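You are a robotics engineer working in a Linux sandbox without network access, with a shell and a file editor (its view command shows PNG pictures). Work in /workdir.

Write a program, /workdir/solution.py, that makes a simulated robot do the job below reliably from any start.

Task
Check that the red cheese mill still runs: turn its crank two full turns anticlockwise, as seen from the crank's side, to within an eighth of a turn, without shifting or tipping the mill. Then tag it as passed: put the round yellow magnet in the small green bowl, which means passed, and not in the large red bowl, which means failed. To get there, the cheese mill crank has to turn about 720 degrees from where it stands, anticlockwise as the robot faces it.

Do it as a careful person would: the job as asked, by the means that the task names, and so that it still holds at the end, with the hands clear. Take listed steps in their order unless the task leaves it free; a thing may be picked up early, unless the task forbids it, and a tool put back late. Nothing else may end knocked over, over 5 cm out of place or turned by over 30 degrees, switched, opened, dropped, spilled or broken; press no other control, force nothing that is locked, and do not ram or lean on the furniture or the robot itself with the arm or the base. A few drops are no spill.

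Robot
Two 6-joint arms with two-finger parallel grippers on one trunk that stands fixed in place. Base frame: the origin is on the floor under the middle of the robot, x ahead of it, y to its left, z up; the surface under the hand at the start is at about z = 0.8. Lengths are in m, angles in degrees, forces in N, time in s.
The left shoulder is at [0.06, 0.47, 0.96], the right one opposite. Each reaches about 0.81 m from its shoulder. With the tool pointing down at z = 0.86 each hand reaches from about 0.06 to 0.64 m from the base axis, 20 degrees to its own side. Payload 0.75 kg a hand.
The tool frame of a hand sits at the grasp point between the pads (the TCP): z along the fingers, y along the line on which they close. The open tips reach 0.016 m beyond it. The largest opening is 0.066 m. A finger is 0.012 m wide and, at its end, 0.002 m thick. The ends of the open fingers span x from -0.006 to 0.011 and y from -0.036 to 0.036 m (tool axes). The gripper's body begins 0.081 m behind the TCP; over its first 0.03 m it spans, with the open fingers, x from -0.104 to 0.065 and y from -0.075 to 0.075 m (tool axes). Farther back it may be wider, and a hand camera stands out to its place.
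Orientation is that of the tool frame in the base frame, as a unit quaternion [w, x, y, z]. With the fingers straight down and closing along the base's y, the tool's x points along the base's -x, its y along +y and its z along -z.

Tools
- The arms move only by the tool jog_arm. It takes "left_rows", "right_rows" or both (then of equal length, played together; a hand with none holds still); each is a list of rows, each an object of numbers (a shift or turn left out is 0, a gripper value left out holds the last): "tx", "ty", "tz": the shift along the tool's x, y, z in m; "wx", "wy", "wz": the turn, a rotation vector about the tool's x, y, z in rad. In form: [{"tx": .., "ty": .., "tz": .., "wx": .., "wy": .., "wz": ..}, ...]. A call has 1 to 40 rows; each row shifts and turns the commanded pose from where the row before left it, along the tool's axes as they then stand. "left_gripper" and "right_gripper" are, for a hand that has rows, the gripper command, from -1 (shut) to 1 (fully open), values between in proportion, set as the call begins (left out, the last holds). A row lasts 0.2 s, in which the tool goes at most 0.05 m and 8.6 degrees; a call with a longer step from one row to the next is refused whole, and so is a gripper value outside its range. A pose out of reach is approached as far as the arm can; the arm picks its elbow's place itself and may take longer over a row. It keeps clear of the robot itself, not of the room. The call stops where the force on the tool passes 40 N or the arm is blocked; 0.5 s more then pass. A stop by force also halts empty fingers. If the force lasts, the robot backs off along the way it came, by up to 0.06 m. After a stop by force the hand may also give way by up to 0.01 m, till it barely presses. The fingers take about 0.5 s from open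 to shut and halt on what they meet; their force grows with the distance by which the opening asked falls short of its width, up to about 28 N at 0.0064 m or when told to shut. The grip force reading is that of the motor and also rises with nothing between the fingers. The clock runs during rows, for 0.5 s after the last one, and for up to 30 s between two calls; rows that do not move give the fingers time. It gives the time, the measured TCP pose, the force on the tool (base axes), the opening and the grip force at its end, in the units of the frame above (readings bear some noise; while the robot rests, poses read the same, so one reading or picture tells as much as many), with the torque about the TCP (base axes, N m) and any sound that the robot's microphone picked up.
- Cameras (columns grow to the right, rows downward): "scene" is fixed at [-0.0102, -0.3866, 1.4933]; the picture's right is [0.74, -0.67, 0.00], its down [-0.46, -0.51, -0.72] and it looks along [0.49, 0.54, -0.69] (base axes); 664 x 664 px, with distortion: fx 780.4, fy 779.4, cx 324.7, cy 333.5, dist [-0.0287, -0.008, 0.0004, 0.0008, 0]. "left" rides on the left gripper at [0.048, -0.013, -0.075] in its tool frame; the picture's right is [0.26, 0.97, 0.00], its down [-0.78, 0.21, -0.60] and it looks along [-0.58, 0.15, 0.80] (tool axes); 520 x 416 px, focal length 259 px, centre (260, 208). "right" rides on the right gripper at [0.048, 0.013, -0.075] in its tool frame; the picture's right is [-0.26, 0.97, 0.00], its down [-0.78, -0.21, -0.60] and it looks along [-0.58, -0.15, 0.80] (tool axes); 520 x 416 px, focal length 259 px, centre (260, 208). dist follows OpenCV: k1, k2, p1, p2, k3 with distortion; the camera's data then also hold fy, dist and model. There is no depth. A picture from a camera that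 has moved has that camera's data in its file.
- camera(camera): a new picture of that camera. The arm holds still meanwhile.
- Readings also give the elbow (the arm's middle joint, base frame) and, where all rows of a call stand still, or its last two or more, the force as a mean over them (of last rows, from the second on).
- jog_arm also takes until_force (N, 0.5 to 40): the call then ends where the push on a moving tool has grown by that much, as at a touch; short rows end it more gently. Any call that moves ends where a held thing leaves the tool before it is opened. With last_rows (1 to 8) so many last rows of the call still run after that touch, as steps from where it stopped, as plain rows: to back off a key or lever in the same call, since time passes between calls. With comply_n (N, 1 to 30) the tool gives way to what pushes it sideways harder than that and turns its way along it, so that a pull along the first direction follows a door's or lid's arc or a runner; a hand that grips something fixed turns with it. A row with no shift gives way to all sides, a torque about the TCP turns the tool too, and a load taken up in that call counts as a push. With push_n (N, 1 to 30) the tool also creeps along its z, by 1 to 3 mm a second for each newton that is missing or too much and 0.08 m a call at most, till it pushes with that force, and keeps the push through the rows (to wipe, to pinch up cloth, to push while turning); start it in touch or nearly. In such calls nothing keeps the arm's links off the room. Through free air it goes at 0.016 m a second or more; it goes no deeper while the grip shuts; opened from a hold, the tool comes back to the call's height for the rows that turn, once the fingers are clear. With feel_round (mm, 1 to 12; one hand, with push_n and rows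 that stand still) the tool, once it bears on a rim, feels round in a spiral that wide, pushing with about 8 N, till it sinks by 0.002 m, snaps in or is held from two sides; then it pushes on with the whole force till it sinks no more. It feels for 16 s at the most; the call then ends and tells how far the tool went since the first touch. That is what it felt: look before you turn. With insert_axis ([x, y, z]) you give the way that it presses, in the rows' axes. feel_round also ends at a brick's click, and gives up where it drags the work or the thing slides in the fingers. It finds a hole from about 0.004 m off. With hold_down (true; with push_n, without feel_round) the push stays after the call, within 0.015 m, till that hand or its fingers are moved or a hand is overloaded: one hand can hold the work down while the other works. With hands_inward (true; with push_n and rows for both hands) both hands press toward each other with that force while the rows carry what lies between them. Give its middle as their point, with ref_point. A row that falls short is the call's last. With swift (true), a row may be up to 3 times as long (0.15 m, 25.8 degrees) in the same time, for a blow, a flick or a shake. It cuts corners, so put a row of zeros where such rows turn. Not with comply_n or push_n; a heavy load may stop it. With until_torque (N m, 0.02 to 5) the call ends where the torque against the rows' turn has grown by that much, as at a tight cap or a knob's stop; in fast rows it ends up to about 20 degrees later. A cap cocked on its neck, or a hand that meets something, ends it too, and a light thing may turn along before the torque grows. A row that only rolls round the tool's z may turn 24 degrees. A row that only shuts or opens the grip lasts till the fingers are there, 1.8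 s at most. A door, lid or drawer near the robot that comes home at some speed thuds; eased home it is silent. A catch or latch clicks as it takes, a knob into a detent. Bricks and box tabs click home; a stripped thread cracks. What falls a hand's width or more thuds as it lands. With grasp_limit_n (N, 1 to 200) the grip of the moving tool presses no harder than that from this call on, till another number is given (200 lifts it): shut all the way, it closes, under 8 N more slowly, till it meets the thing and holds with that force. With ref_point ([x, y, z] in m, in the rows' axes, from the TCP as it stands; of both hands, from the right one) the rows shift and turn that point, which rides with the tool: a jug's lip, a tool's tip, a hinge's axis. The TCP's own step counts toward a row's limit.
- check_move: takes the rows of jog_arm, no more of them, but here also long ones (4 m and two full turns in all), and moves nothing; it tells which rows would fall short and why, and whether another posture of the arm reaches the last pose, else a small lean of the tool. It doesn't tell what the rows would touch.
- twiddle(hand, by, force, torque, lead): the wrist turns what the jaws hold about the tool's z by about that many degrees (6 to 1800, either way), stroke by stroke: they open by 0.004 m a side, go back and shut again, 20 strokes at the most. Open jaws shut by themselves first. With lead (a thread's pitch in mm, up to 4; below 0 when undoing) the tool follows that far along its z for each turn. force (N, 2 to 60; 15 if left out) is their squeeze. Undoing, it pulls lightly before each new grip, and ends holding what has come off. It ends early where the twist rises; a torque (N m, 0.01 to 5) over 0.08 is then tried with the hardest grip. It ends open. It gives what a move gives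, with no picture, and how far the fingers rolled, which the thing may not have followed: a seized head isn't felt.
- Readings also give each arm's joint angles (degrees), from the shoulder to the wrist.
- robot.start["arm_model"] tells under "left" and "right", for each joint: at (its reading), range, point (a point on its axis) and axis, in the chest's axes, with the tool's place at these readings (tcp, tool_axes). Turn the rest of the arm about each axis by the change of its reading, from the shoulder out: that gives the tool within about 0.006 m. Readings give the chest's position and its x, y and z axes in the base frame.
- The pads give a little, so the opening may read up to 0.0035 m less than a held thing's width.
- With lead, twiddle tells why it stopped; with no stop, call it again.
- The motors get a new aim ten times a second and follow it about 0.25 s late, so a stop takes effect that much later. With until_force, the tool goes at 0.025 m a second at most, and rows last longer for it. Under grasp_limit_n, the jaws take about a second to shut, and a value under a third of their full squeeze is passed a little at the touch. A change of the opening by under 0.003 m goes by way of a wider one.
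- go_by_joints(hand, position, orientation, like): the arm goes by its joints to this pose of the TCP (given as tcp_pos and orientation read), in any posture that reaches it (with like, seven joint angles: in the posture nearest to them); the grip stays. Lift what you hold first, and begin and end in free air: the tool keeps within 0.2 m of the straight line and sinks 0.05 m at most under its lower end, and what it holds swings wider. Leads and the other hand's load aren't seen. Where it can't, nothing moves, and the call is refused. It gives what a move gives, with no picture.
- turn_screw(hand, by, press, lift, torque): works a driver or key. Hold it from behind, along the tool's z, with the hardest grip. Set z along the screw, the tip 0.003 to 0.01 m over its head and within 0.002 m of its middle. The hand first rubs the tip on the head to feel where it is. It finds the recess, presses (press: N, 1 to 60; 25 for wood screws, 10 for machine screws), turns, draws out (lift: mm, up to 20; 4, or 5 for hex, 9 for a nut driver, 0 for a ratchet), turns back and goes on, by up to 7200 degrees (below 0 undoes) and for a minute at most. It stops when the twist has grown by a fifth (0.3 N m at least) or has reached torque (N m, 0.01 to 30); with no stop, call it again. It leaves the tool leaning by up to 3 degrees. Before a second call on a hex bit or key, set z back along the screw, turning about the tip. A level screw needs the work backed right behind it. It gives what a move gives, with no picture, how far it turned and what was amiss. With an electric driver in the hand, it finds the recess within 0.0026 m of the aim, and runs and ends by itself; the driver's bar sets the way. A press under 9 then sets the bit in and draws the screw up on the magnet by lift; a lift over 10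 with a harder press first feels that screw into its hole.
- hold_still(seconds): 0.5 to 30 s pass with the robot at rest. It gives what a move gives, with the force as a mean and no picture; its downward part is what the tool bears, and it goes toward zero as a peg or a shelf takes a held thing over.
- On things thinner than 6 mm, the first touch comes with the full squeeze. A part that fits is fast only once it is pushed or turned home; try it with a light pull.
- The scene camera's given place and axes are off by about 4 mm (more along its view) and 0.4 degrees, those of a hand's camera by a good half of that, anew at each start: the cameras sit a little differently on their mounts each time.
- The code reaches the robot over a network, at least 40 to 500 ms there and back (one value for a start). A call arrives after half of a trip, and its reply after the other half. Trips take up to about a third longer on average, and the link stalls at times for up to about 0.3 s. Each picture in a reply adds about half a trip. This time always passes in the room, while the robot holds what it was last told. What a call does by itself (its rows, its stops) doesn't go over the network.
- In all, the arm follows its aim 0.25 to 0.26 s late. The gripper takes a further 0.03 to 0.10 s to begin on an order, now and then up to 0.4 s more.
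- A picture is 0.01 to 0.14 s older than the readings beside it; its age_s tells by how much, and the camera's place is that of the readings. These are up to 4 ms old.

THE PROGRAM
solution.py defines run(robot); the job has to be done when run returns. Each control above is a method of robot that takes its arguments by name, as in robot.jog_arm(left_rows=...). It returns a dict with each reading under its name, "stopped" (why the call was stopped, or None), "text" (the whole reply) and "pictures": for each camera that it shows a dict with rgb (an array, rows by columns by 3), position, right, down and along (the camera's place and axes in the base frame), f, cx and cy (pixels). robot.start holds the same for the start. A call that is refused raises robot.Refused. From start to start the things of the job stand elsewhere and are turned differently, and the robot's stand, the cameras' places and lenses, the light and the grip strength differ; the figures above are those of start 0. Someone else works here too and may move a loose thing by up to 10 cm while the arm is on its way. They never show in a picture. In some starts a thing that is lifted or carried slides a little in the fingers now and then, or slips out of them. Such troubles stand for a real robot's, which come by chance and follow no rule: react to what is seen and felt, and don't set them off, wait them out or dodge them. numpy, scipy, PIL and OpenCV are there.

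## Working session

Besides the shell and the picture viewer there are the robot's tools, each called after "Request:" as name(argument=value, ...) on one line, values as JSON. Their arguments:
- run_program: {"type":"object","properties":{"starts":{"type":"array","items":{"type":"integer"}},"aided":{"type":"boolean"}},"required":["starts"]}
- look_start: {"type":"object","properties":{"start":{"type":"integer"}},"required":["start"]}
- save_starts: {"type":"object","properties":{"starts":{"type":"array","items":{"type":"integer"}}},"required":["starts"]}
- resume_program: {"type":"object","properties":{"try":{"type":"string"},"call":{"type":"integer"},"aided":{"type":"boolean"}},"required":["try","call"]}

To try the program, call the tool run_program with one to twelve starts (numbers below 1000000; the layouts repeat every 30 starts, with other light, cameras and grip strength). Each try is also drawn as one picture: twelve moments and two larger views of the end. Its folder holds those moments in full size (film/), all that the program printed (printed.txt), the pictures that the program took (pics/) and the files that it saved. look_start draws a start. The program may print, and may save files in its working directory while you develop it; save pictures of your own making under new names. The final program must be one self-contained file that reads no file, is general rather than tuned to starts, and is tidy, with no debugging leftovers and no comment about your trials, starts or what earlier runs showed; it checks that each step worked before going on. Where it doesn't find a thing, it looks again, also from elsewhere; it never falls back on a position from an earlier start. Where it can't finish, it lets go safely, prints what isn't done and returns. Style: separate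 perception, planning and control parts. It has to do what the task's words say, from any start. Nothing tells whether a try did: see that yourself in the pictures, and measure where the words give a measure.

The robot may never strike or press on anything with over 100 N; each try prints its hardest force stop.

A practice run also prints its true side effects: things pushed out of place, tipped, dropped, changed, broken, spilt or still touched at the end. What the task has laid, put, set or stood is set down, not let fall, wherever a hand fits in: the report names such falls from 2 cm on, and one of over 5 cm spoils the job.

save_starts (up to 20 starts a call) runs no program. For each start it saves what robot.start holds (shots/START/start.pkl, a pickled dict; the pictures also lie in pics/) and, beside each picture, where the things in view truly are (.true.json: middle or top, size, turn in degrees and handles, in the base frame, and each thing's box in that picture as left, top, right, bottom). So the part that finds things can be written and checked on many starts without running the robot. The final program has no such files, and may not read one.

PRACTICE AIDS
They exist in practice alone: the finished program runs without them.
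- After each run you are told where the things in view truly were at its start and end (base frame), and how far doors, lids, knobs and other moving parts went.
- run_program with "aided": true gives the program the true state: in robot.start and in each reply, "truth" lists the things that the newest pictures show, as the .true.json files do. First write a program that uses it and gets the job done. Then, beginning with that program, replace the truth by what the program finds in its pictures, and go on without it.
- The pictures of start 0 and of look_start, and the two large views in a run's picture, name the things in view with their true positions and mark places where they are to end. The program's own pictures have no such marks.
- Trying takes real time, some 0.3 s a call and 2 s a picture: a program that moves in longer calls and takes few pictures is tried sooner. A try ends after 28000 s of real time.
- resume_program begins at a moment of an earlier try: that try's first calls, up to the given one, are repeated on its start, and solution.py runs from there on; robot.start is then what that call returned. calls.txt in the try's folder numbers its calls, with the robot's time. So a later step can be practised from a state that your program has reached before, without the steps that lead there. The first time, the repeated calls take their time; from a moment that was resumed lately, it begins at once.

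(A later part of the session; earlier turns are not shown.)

View /workdir/m0.png

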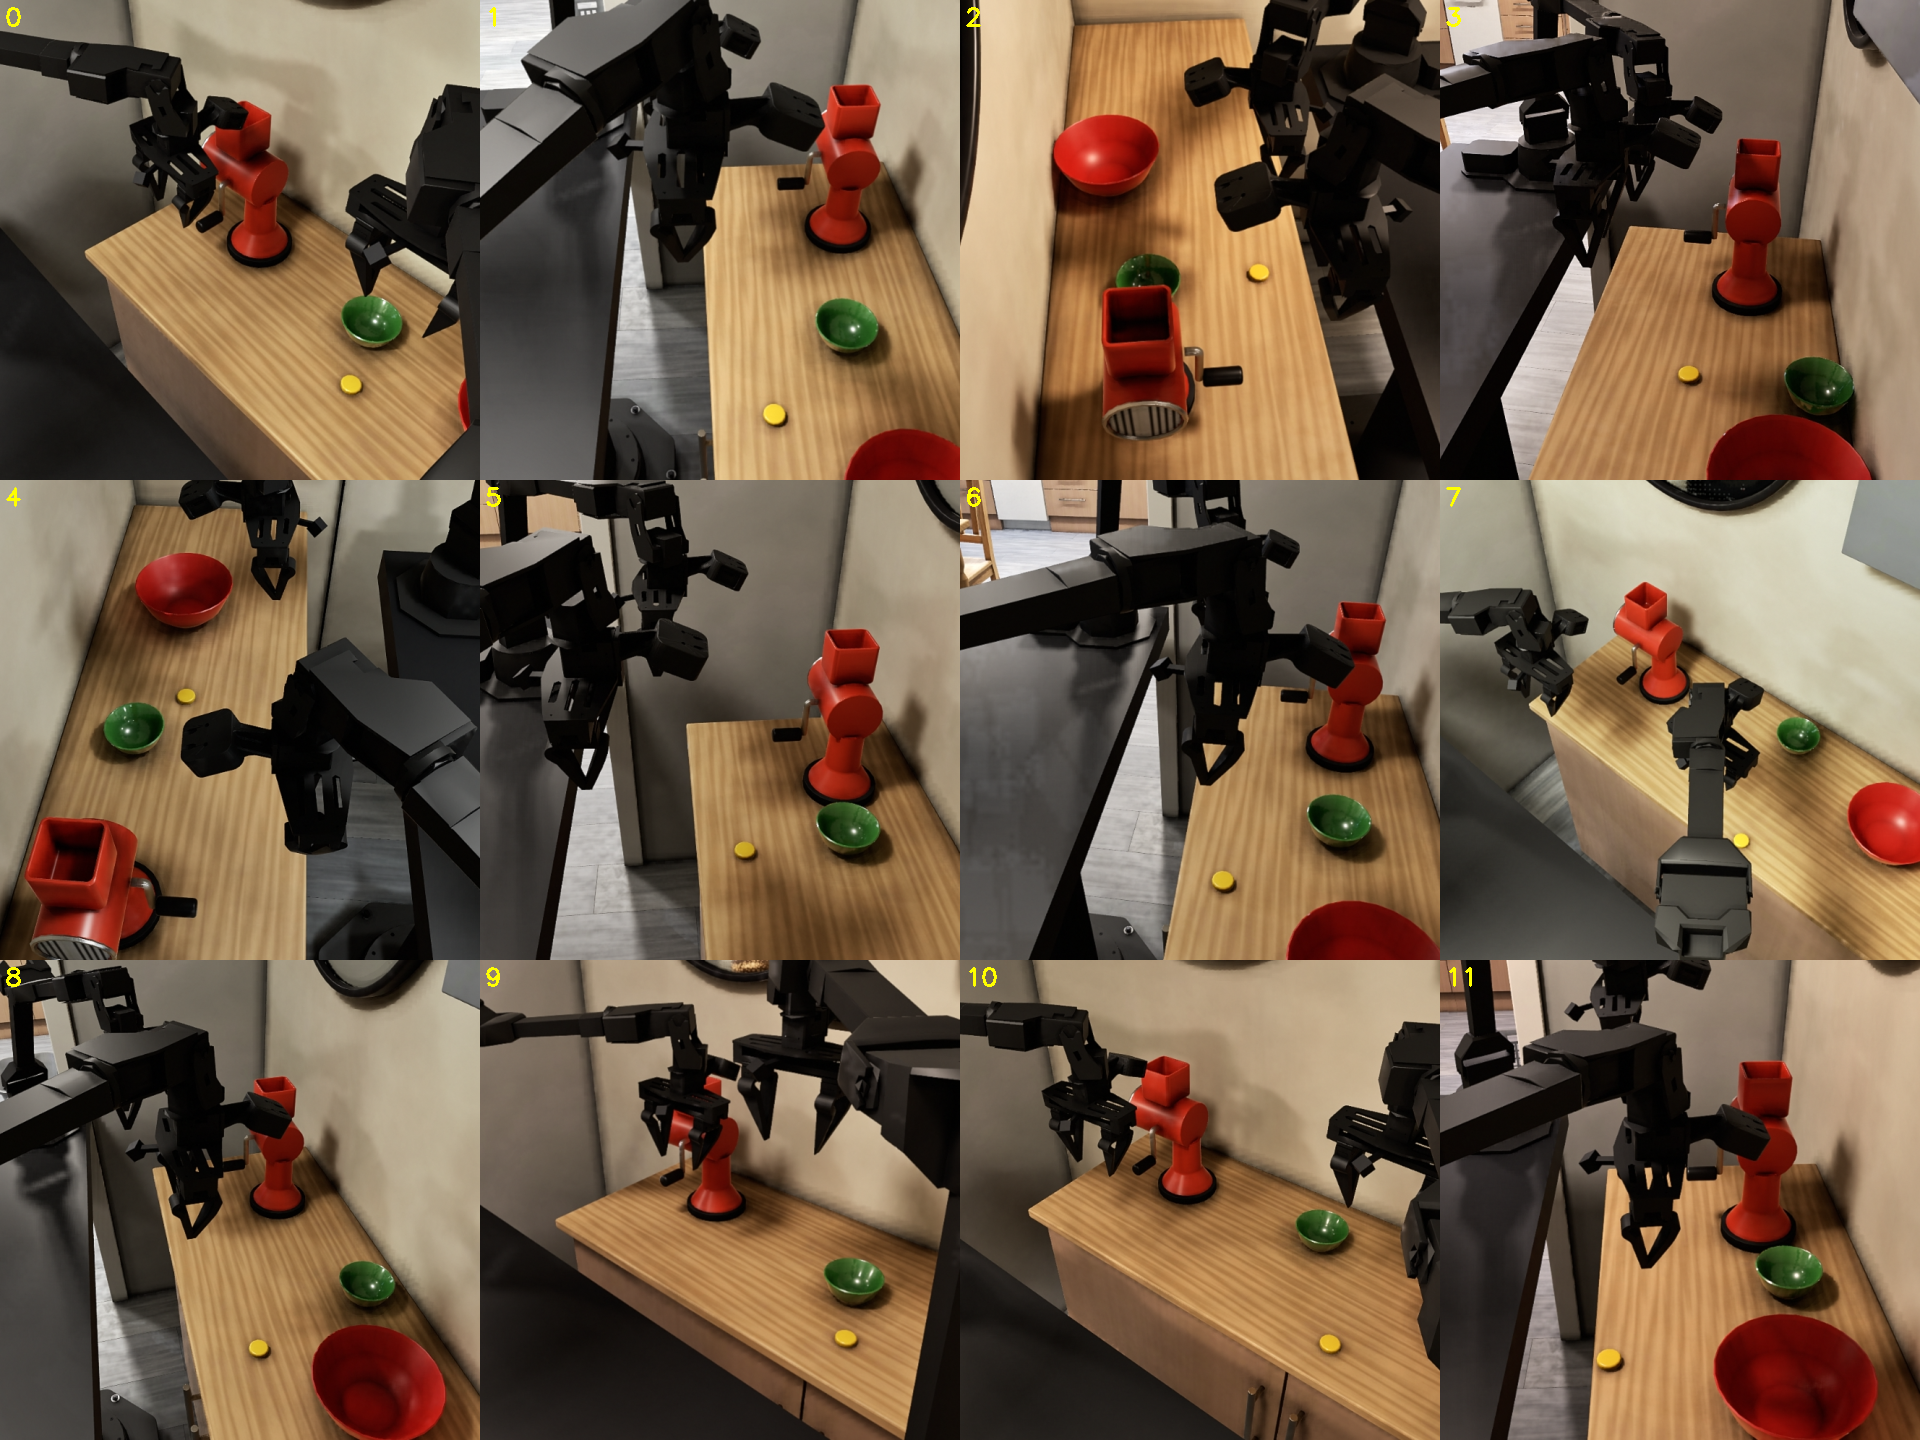

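View /workdir/m1.png

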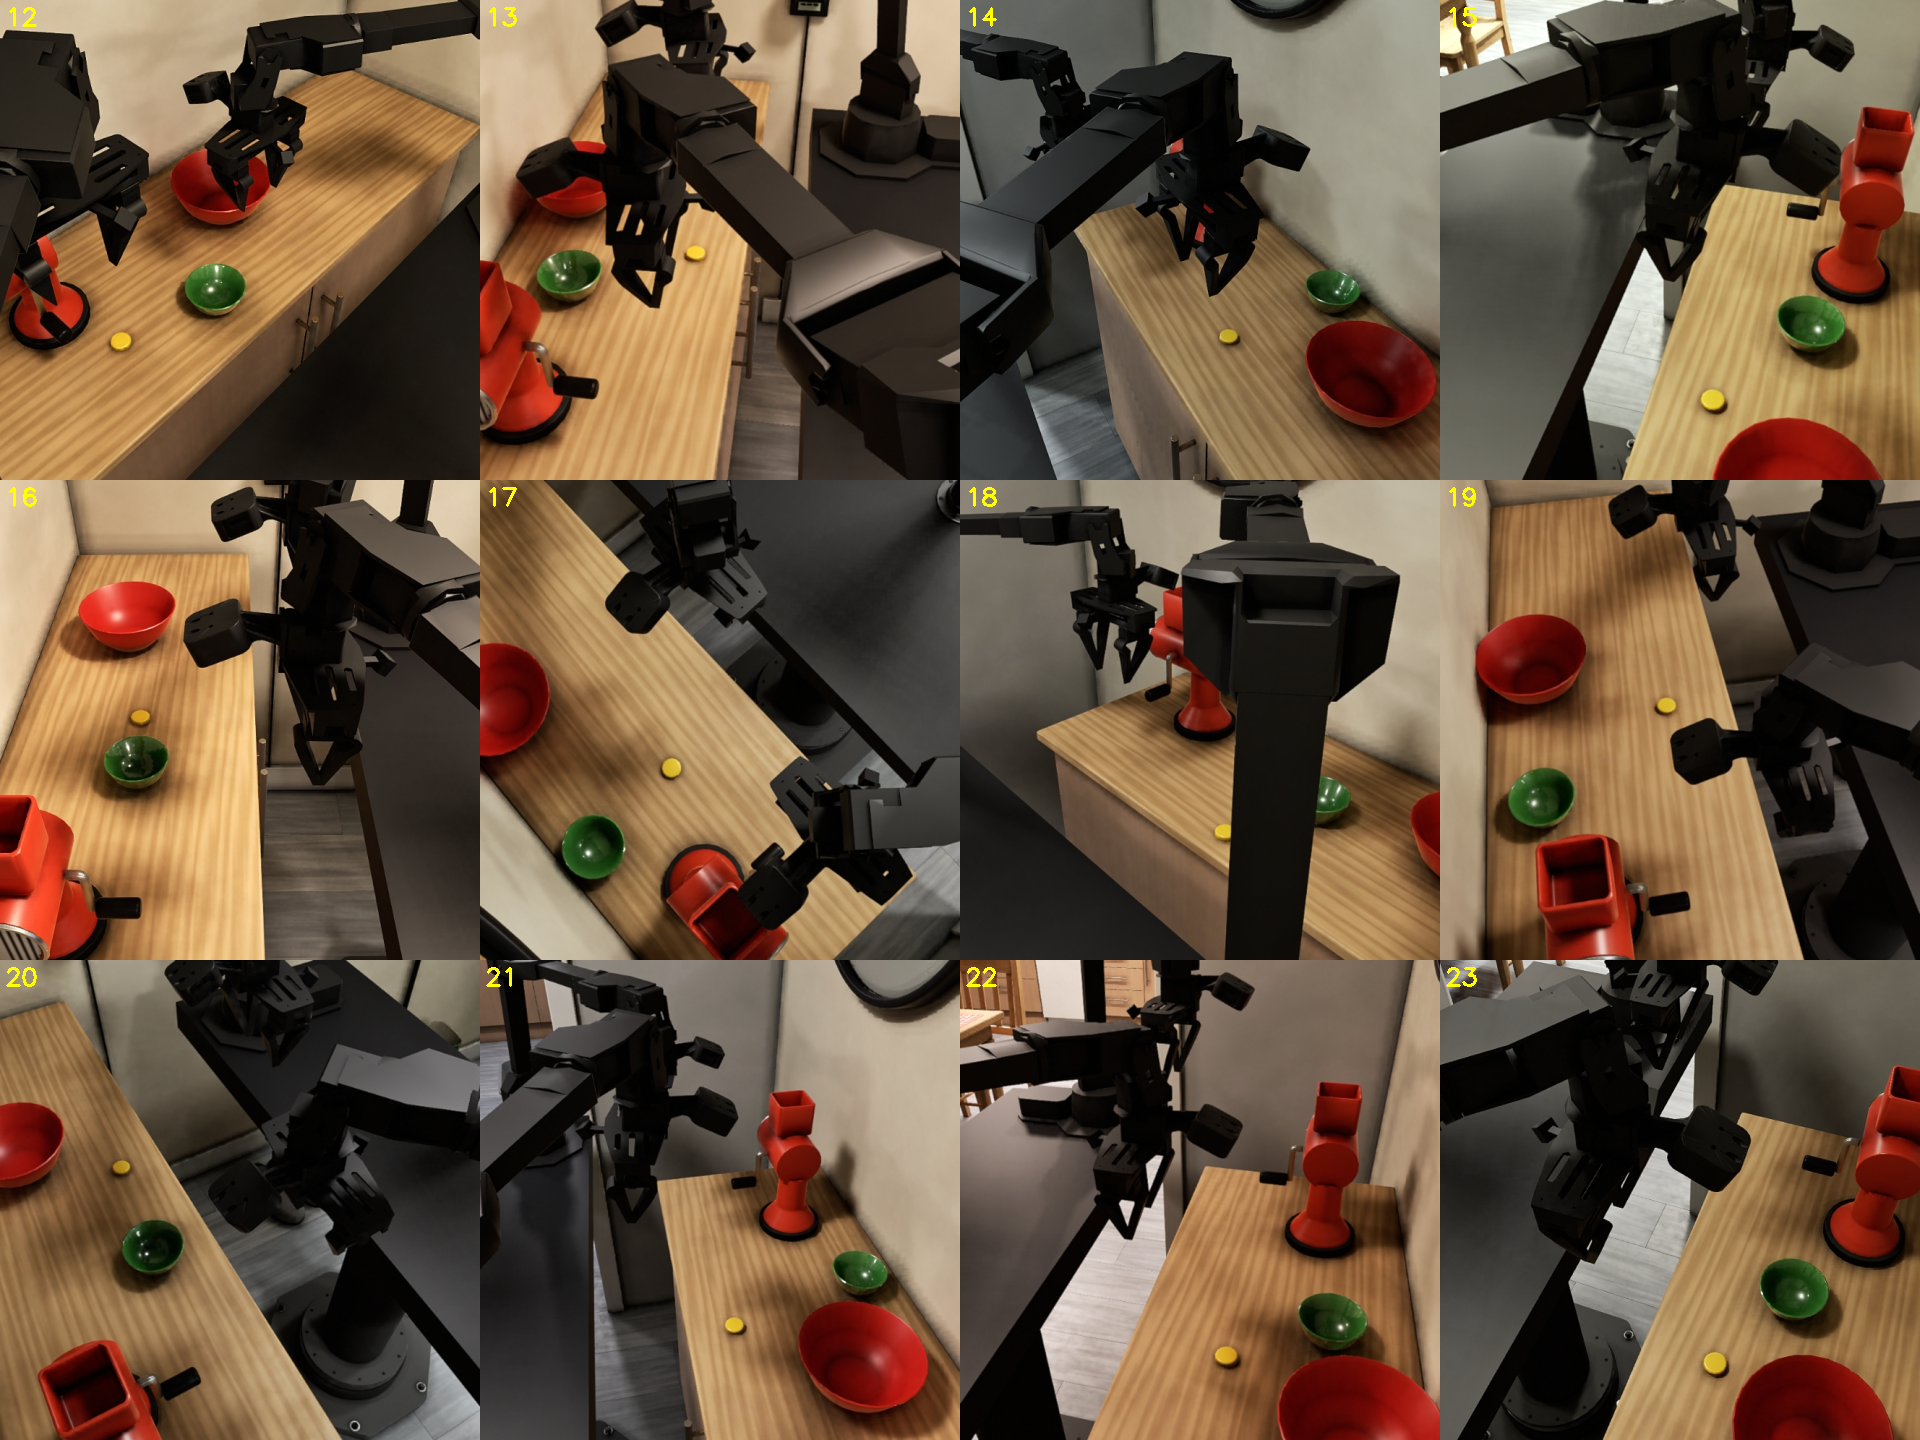

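View /workdir/m2.png

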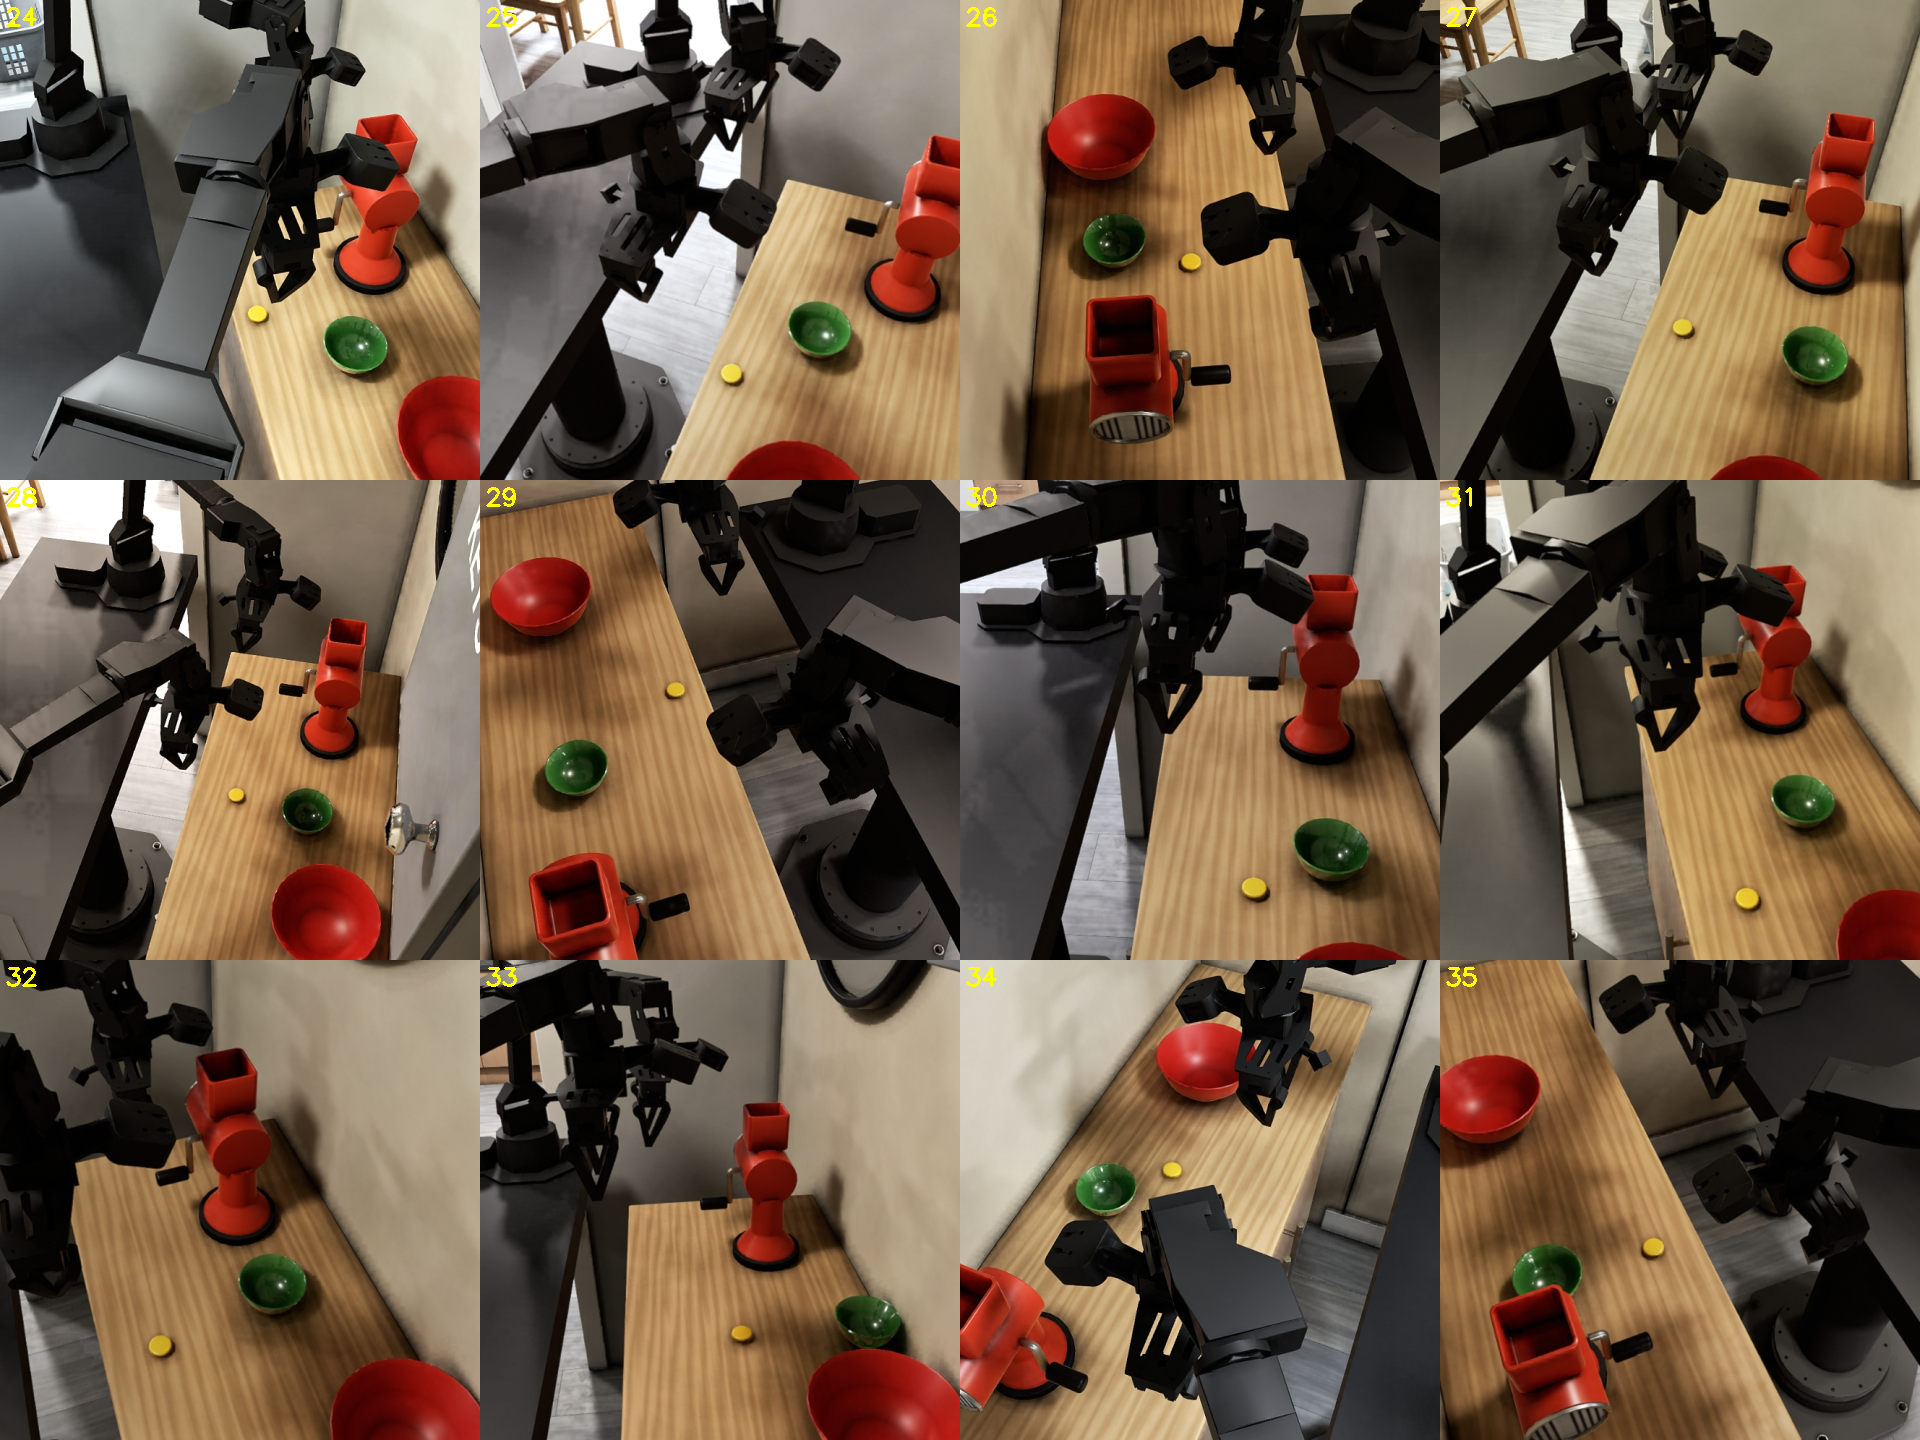

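```bash
cd /workdir; cat > lib0.py <<'E'
import numpy as np, pickle, json, time
from scipy.spatial.transform import Rotation as Rot
np.set_printoptions(precision=4,suppress=True,linewidth=200)
def qR(q): return Rot.from_quat([q[1],q[2],q[3],q[0]]).as_matrix()
DOWN=np.diag([-1.,1,-1])
def tilt(deg,yaw=0):
    "deg below the horizontal"
    return Rot.from_euler('z',yaw,degrees=True).as_matrix()@Rot.from_euler('y',-(90-deg),degrees=True).as_matrix()@DOWN
class Arm:
    def __init__(s,robot,side):
        s.r=robot;s.side=side;s.last=robot.start;s.sync()
    def pos(s): return np.array(s.last[s.side+'_tcp_pos'])
    def rot(s): return qR(s.last[s.side+'_orientation'])
    def sync(s): s.p=s.pos();s.R=s.rot()
    def rows(s,poses):
        out=[];p,R=s.p,s.R
        for p2,R2 in poses:
            t=R.T@(p2-p);w=Rot.from_matrix(R.T@R2).as_rotvec()
            out.append(dict(zip(['tx','ty','tz','wx','wy','wz'],map(float,[*t,*w]))))
            p,R=p2,R2
        return out
    def play(s,poses,grip=None,tag='',**kw):
        a={s.side+'_rows':s.rows(poses)}
        if grip is not None:a[s.side+'_gripper']=grip
        s.last=s.r.jog_arm(**a,**kw)
        s.p,s.R=np.array(poses[-1][0],float),poses[-1][1]
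        s.show(tag)
        return s.last
    def show(s,tag=''):
        l=s.last;k=s.side
        print(f"{tag:8s} t={l['clock']:.1f} cmd",s.p,'err',np.round((s.pos()-s.p)*1000,1),'rerr',np.round(np.degrees(Rot.from_matrix(s.rot()@s.R.T).as_rotvec()),1),'F',l[k+'_wrist_force'],'w',l[k+'_gripper_width'],l[k+'_gripper_force'],l['stopped'] or '',list(l.get('pictures',{})))
    def line(s,p,R=None,step=0.03,astep=7):
        R=s.R if R is None else R;p=np.array(p,float)
        w=Rot.from_matrix(s.R.T@R).as_rotvec()
        n=int(max(1,np.ceil(np.linalg.norm(p-s.p)/step),np.ceil(np.degrees(np.linalg.norm(w))/astep)))
        return [(s.p+(p-s.p)*i/n,s.R@Rot.from_rotvec(w*i/n).as_matrix()) for i in range(1,n+1)]
    def go(s,p,R=None,step=0.03,**kw): return s.play(s.line(p,R,step),**kw)
def thing(rep,name):
    for t in rep.get('truth',[]) if isinstance(rep.get('truth'),list) else rep['truth']['things']:
        if name in t['name']: return t
E
cat > exp.py <<'E'
def run(robot):
    print(robot.start['truth'])
    print([m for m in dir(robot) if not m.startswith('_')])
    L=Arm(robot,'left');Rr=Arm(robot,'right')
    c=thing(robot.start,'crank');h=np.array(c['handles'][0])
    r=Rr.go([0.25,-0.4,1.05],DOWN)
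    print(r['text']);print(r.keys())
    L.go([0.28,0.15,1.0],DOWN)
    L.go(h+[-0.10,0,0.04],tilt(30))
    r=robot.camera(camera='left');print(r['text']);print(r.keys())
    robot.camera(camera='scene')
    L.go(h+[-0.05,0,0.01],tilt(30))
    robot.camera(camera='left');robot.camera(camera='scene')
    print(L.last['text'])
E
cat lib0.py exp.py > solution.py
```

```text
(no output)
```

Request:
run_program(starts=[3], aided=true)

```text
start 3: the program ran to its end; ended at 11 s after 8 calls; force stops 0; side effects: none; picture: runs/003_start3/film.png
truly, at the start (base frame, m): cheese mill crank middle [0.432, 0.15, 0.9], turned to -0.0 degrees (shut 0.0, open 360.0); fridge magnet middle [0.436, -0.083, 0.804], turned -51.0 degrees; ramekin middle [0.607, -0.106, 0.821], turned -18.0 degrees; rotary cheese mill middle [0.51, 0.144, 0.923], turned -180.0 degrees; mixing bowl middle [0.56, -0.28, 0.836], turned 90.0 degrees
truly, at the end (base frame, m): cheese mill crank middle [0.432, 0.15, 0.9], turned to -0.0 degrees (shut 0.0, open 360.0); fridge magnet middle [0.436, -0.083, 0.804], turned -51.0 degrees; ramekin middle [0.607, -0.106, 0.821], turned -18.0 degrees; rotary cheese mill middle [0.51, 0.144, 0.923], turned -180.0 degrees; mixing bowl middle [0.56, -0.28, 0.836], turned 90.0 degrees
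truly, parts that move: cheese mill crank turns from 0 (shut) to 360 (open) degrees: -0 at the start, -0 to -0 on the way, -0 at the end
.1 0.1] F [10.1, 4.4, 4.1] w 0.0659 0.1  []
clock: 2.8
left_tcp_pos: [0.333, 0.1192, 0.9938]
left_orientation: [-0.004, 0.0, 1.0, 0.005]
left_wrist_force: [-2.2, 2.0, -1.8]
left_torque: [-0.17, -0.17, -0.05]
left_gripper_width: 0.066
left_gripper_force: 0.1
left_joint angles: [52.1, 18.0, 0.0, 78.5, 0.1, 84.3, 52.0]
left_elbow: [0.1518, 0.3535, 1.2273]
right_tcp_pos: [0.2513, -0.3985, 1.0494]
right_orientation: [-0.001, -0.001, 1.0, 0.004]
right_wrist_force: [10.1, 4.4, 4.1]
right_torque: [0.08, -0.43, 0.0]
right_gripper_width: 0.0659
right_gripper_force: 0.1
right_joint angles: [20.1, -29.5, 0.0, 119.7, 0.5, 89.8, 19.9]
right_elbow: [-0.0308, -0.5011, 1.2493]
right joints allow a turn about the tool's z of: [150.0, -190.0]
chest position: [-0.0, 0.0002, 0.9598]
chest axes: [[1.0, 0.0, 0.0], [0.0, 1.0, 0.0], [0.0, 0.0, 1.0]]
dict_keys(['stopped', 'text', 'clock', 'left_tcp_pos', 'left_orientation', 'left_wrist_force', 'left_torque', 'left_gripper_width', 'left_gripper_force', 'left_joint angles', 'left_elbow', 'right_tcp_pos', 'right_orientation', 'right_wrist_force', 'right_torque', 'right_gripper_width', 'right_gripper_force', 'right_joint angles', 'right_elbow', "right joints allow a turn about the tool's z of", 'chest position', 'chest axes', 'truth', 'pictures'])
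         t=4.3 cmd [0.28 0.15 1.  ] err [ 4.4 -2.3 -5.5] rerr [1.  0.8 0.1] F [10.6, -13.9, 3.6] w 0.066 0.1  []
         t=7.0 cmd [0.322 0.15  0.928] err [ 1.6 -2.   8. ] rerr [-1.4 -0.   0.1] F [2.0, -1.0, 5.3] w 0.066 0.1  []
taken
dict_keys(['stopped', 'text', 'taken', 'truth', 'pictures'])
         t=9.4 cmd [0.372 0.15  0.898] err [-0.8  1.7  4.4] rerr [-0.3 -0.1  0.1] F [-5.7, 11.0, 3.8] w 0.066 0.0  []
clock: 9.4
left_tcp_pos: [0.3712, 0.1517, 0.9024]
left_orientation: [0.501, -0.002, 0.866, -0.002]
left_wrist_force: [-5.7, 11.0, 3.8]
left_torque: [0.11, -0.13, 0.29]
left_gripper_width: 0.066
left_gripper_force: 0.0
left_joint angles: [66.5, 17.8, 0.0, 120.9, -85.1, 52.8, 131.0]
left_elbow: [0.1184, 0.3345, 1.2281]
right_tcp_pos: [0.2497, -0.4, 1.0487]
right_orientation: [-0.003, 0.001, 1.0, 0.003]
right_wrist_force: [8.9, 4.9, 2.3]
right_torque: [0.02, -0.26, -0.02]
right_gripper_width: 0.0659
right_gripper_force: 0.0
right_joint angles: [19.7, -29.7, 0.0, 120.0, 0.5, 89.9, 19.8]
right_elbow: [-0.0323, -0.5023, 1.2468]
left joints allow a turn about the tool's z of: [300.0, -40.0]
chest position: [-0.0, 0.0002, 0.9598]
chest axes: [[1.0, 0.0, 0.0], [0.0, 1.0, 0.0], [0.0, 0.0, 1.0]]
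```

```bash
cd /workdir; ls runs/003_start3 runs/003_start3/*/; cat runs/003_start3/calls.txt | cut -c1-200; head -c 1500 runs/003_start3/printed.txt; cat > mont.py <<'E'
import sys,cv2,numpy as np
out=sys.argv[1];cols=int(sys.argv[2]);H=int(sys.argv[3]);fs=sys.argv[4:]
ims=[]
for f in fs:
    im=cv2.imread(f);s=H/im.shape[0];im=cv2.resize(im,None,fx=s,fy=s,interpolation=cv2.INTER_AREA if s<1 else cv2.INTER_CUBIC)
    p=f.split('/');cv2.putText(im,(p[1]+' ' if len(p)>2 else '')+p[-1][:-4],(4,14),0,0.45,(0,255,255),1);ims.append(im)
W=max(i.shape[1] for i in ims)
ims=[cv2.copyMakeBorder(i,0,H-i.shape[0],0,W-i.shape[1],0) for i in ims]
while len(ims)%cols: ims.append(np.zeros_like(ims[0]))
cv2.imwrite(out,np.vstack([np.hstack(ims[i:i+cols]) for i in range(0,len(ims),cols)]))
E
python3 mont.py v.png 2 600 $(ls runs/003_start3/pics/*.png | tail -4)
```

```text
runs/003_start3:
calls.txt
film
film.png
pics
printed.txt
solution.py

runs/003_start3/film/:
00_0s.png
01_0s.png
02_7s.png
03_7s.png
04_7s.png
05_8s.png
06_8s.png
07_10s.png
08_10s.png
09_10s.png
10_11s.png
11_11s.png

runs/003_start3/pics/:
000_left.json
000_left.png
000_right.json
000_right.png
000_scene.json
000_scene.png
005_left.json
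005_left.png
006_scene.json
006_scene.png
008_left.json
008_left.png
009_scene.json
009_scene.png
1 2.8 s jog_arm
2 4.3 s jog_arm
3 7.0 s jog_arm
4 7.4 s camera
5 7.9 s camera
6 9.4 s jog_arm
7 9.8 s camera
8 10.3 s camera
[{'name': 'cheese mill crank', 'centre': [0.432, 0.15, 0.9], 'handles': [[0.422, 0.15, 0.888]], 'moves': 'turns', 'axis': [-1.0, 0.0, 0.0], 'pivot': [0.46, 0.15, 0.948], 'now': -0.0, 'shut_open': [0.0, 360.0]}, {'name': 'fridge magnet', 'centre': [0.436, -0.083, 0.804], 'size': [0.03, 0.03, 0.009], 'yaw': -51.0, 'tilt': 0, 'foot_top_z': [0.8, 0.809]}, {'name': 'ramekin', 'centre': [0.607, -0.106, 0.821], 'size': [0.09, 0.086, 0.041], 'yaw': -18.0, 'tilt': 0, 'foot_top_z': [0.8, 0.841]}, {'name': 'rotary cheese mill', 'centre': [0.51, 0.144, 0.923], 'size': [0.116, 0.163, 0.246], 'yaw': -180.0, 'tilt': 0, 'foot_top_z': [0.8, 1.046]}, {'name': 'mixing bowl', 'centre': [0.56, -0.28, 0.836], 'size': [0.17, 0.162, 0.071], 'yaw': 90.0, 'tilt': 0, 'foot_top_z': [0.8, 0.871]}]
['Refused', 'start']
         t=2.8 cmd [ 0.25 -0.4   1.05] err [ 1.3  1.5 -0.6] rerr [0.5 0.1 0.1] F [10.1, 4.4, 4.1] w 0.0659 0.1  []
clock: 2.8
left_tcp_pos: [0.333, 0.1192, 0.9938]
left_orientation: [-0.004, 0.0, 1.0, 0.005]
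left_wrist_force: [-2.2, 2.0, -1.8]
left_torque: [-0.17, -0.17, -0.05]
left_gripper_width: 0.066
left_gripper_force: 0.1
left_joint angles: [52.1, 18.0, 0.0, 78.5, 0.1, 84.3, 52.0]
left_elbow: [0.1518, 0.3535, 1.2273]
right_tcp_pos: [0.2513, -0.3985, 1.0494]
right_orientation: [-0.001, -0.001, 1.0, 0.004]
right_wrist_force: [10.1, 4.4, 4.1]
right_torque: [0.08, -0.43, 0.0]
right_gripper_width: 0.0659
right_gripper_force: 0.1
right_joint angles: [20.1, -29.5, 0.0, 119.7, 0.5, 89.8, 19.9]
```

View /workdir/v.png

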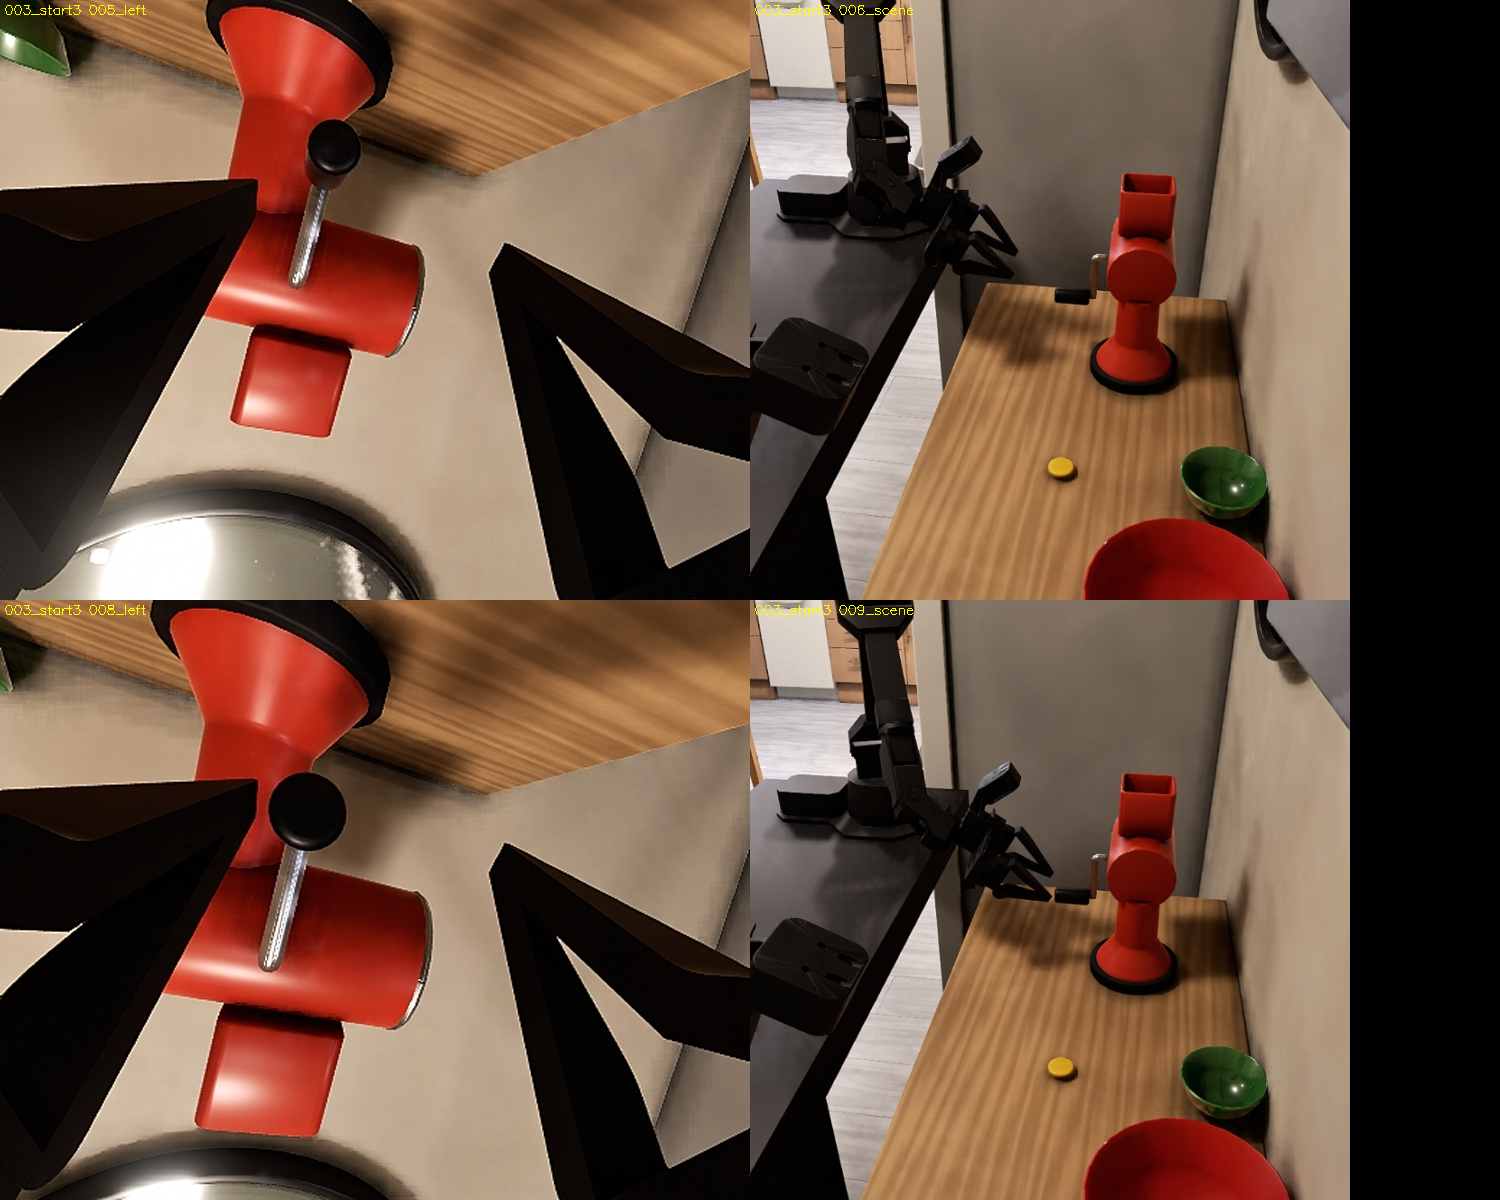

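```bash
cd /workdir; cat > exp.py <<'E'
def run(robot):
    L=Arm(robot,'left');Rr=Arm(robot,'right')
    c=thing(robot.start,'crank');h=np.array(c['handles'][0])
    r=Rr.go([0.25,-0.4,1.05],DOWN)
    L.go([0.28,0.15,1.0],DOWN)
    T=tilt(25)
    L.go(h+[-0.10,0,0.04],T)
    L.go(h+[-0.05,0,0.01],T)
    L.go(h+[-0.004,0,0.004],T,step=0.01)
    robot.camera(camera='left');robot.camera(camera='scene')
    L.play([(L.p,L.R)]*6,grip=-1,grasp_limit_n=12)
    robot.camera(camera='left');robot.camera(camera='scene')
    c0=L.p+[0,0,0.06]
    for k in range(16):
        an=np.radians(k*45+np.arange(1,7)*7.5)
        r=L.play([(c0+0.06*np.array([0,-np.sin(a),-np.cos(a)]),T) for a in an],tag=str(k*45+45))
        if k<8: r=robot.camera(camera='left')
        c=thing(r,'crank');m=thing(r,'rotary')
        print('    true',c['now'],c['handles'],'read-true',np.round((L.pos()-c['handles'][0])*1000),m['centre'],m['yaw'],m['tilt'])
        if L.last['stopped']:break
    L.play([(L.p,L.R)]*4,grip=1)
    L.go(L.p+[-0.06,0,0.02])
E
cat lib0.py exp.py > solution.py
```

```text
(no output)
```

Request:
run_program(starts=[3], aided=true)

```text
start 3: the program ran to its end; ended at 36 s after 22 calls; force stops 0; side effects: grater tipped; grater was pushed out of place; picture: runs/004_start3/film.png
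truly, at the start (base frame, m): cheese mill crank middle [0.432, 0.15, 0.9], turned to -0.0 degrees (shut 0.0, open 360.0); fridge magnet middle [0.436, -0.083, 0.804], turned -51.0 degrees; ramekin middle [0.607, -0.106, 0.821], turned -18.0 degrees; rotary cheese mill middle [0.51, 0.144, 0.923], turned -180.0 degrees; mixing bowl middle [0.56, -0.28, 0.836], turned 90.0 degrees
truly, at the end (base frame, m): cheese mill crank middle [0.402, 0.209, 0.922], turned to -73.2 degrees (shut 0.0, open 360.0); fridge magnet middle [0.436, -0.083, 0.804], turned -51.0 degrees; ramekin middle [0.607, -0.106, 0.821], turned -18.0 degrees; rotary cheese mill middle [0.458, 0.206, 0.846], turned 107.0 degrees; mixing bowl middle [0.56, -0.28, 0.836], turned 90.0 degrees
truly, parts that move: cheese mill crank turns from 0 (shut) to 360 (open) degrees: -0 at the start, -78.2 to -0 on the way, -73.2 at the end
         t=2.8 cmd [ 0.25 -0.4   1.05] err [ 1.3  1.5 -0.6] rerr [0.5 0.1 0.1] F [10.1, 4.4, 4.1] w 0.0659 0.1  []
         t=4.3 cmd [0.28 0.15 1.  ] err [ 5.3 -1.9 -5.3] rerr [0.9 0.7 0. ] F [10.7, -13.9, 3.6] w 0.066 0.1  []
         t=7.2 cmd [0.322 0.15  0.928] err [ 2.4 -2.1  7.5] rerr [-1.2  0.1  0.4] F [2.0, -1.4, 5.4] w 0.066 0.1  []
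         t=8.5 cmd [0.372 0.15  0.898] err [-0.9  2.6  4.6] rerr [-0.2 -0.3  0.4] F [-5.9, 10.5, 4.0] w 0.066 0.0  []
         t=10.3 cmd [0.418 0.15  0.892] err [-2.1  1.1  5. ] rerr [-0.6 -0.1  0.5] F [-7.9, 10.4, 4.1] w 0.066 0.0  []
         t=15.8 cmd [0.418 0.15  0.892] err [-0.9 -0.4  4.9] rerr [-0.5  0.   0.2] F [-5.9, 6.6, 4.3] w 0.0224 10.1  []
45       t=19.1 cmd [0.418  0.1076 0.9096] err [ 1.7  9.4 -7. ] rerr [-0.2  1.2  1.2] F [-4.4, 18.1, -2.7] w 0.022 10.4  []
    true -4.8 [[0.424, 0.134, 0.896]] read-true [ -4. -17.   7.] [0.514, 0.135, 0.926] -171.0 3
90       t=21.8 cmd [0.418 0.09  0.952] err [  3.3  12.  -30.8] rerr [2.2 2.3 1.8] F [5.1, 5.0, -19.6] w 0.0228 13.9  []
    true -8.9 [[0.425, 0.118, 0.914]] read-true [ -4. -16.   7.] [0.519, 0.123, 0.932] -166.0 10
135      t=24.4 cmd [0.418  0.1076 0.9944] err [  4.4   3.7 -24.4] rerr [2.4 1.4 1.1] F [11.7, -16.8, -12.6] w 0.0233 12.5  []
    true -39.5 [[0.427, 0.127, 0.962]] read-true [ -5. -16.   8.] [0.522, 0.107, 0.936] -164.0 29
180      t=27.6 cmd [0.418 0.15  1.012] err [  2.4   5.2 -19.8] rerr [2.4 1.8 1.3] F [10.2, -13.5, -10.5] w 0.0252 13.6  []
    true -78.2 [[0.425, 0.17, 0.982]] read-true [ -5. -15.  10.] [0.514, 0.134, 0.927] -158.0 39
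225      t=31.4 cmd [0.418  0.1924 0.9944] err [ 0.8  0.5 -8. ] rerr [0.6 0.6 0.4] F [0.5, -0.7, 1.6] w 0.0066 0.1 stopped in row 6 (left hand): the held thing left the tool; the commanded pose is now the measured one []
    true -73.2 [[0.392, 0.203, 0.932]] read-true [ 27. -10.  54.] [0.458, 0.206, 0.846] 107.0 96
         t=34.1 cmd [0.418  0.1924 0.9944] err [ 0.8  0.6 -8.1] rerr [0.7 0.7 0.2] F [-1.7, 0.2, -0.8] w 0.0659 0.0  []
         t=35.5 cmd [0.358  0.1924 1.0144] err [  4.6  -1.2 -12.6] rerr [1.  0.8 0.4] F [7.6, -12.4, -2.7] w 0.0659 0.0  []
```

```bash
cd /workdir; python3 mont.py v.png 4 380 $(ls runs/004_start3/pics/*.png | tail -n +4 | head -8)
```

```text
(no output)
```

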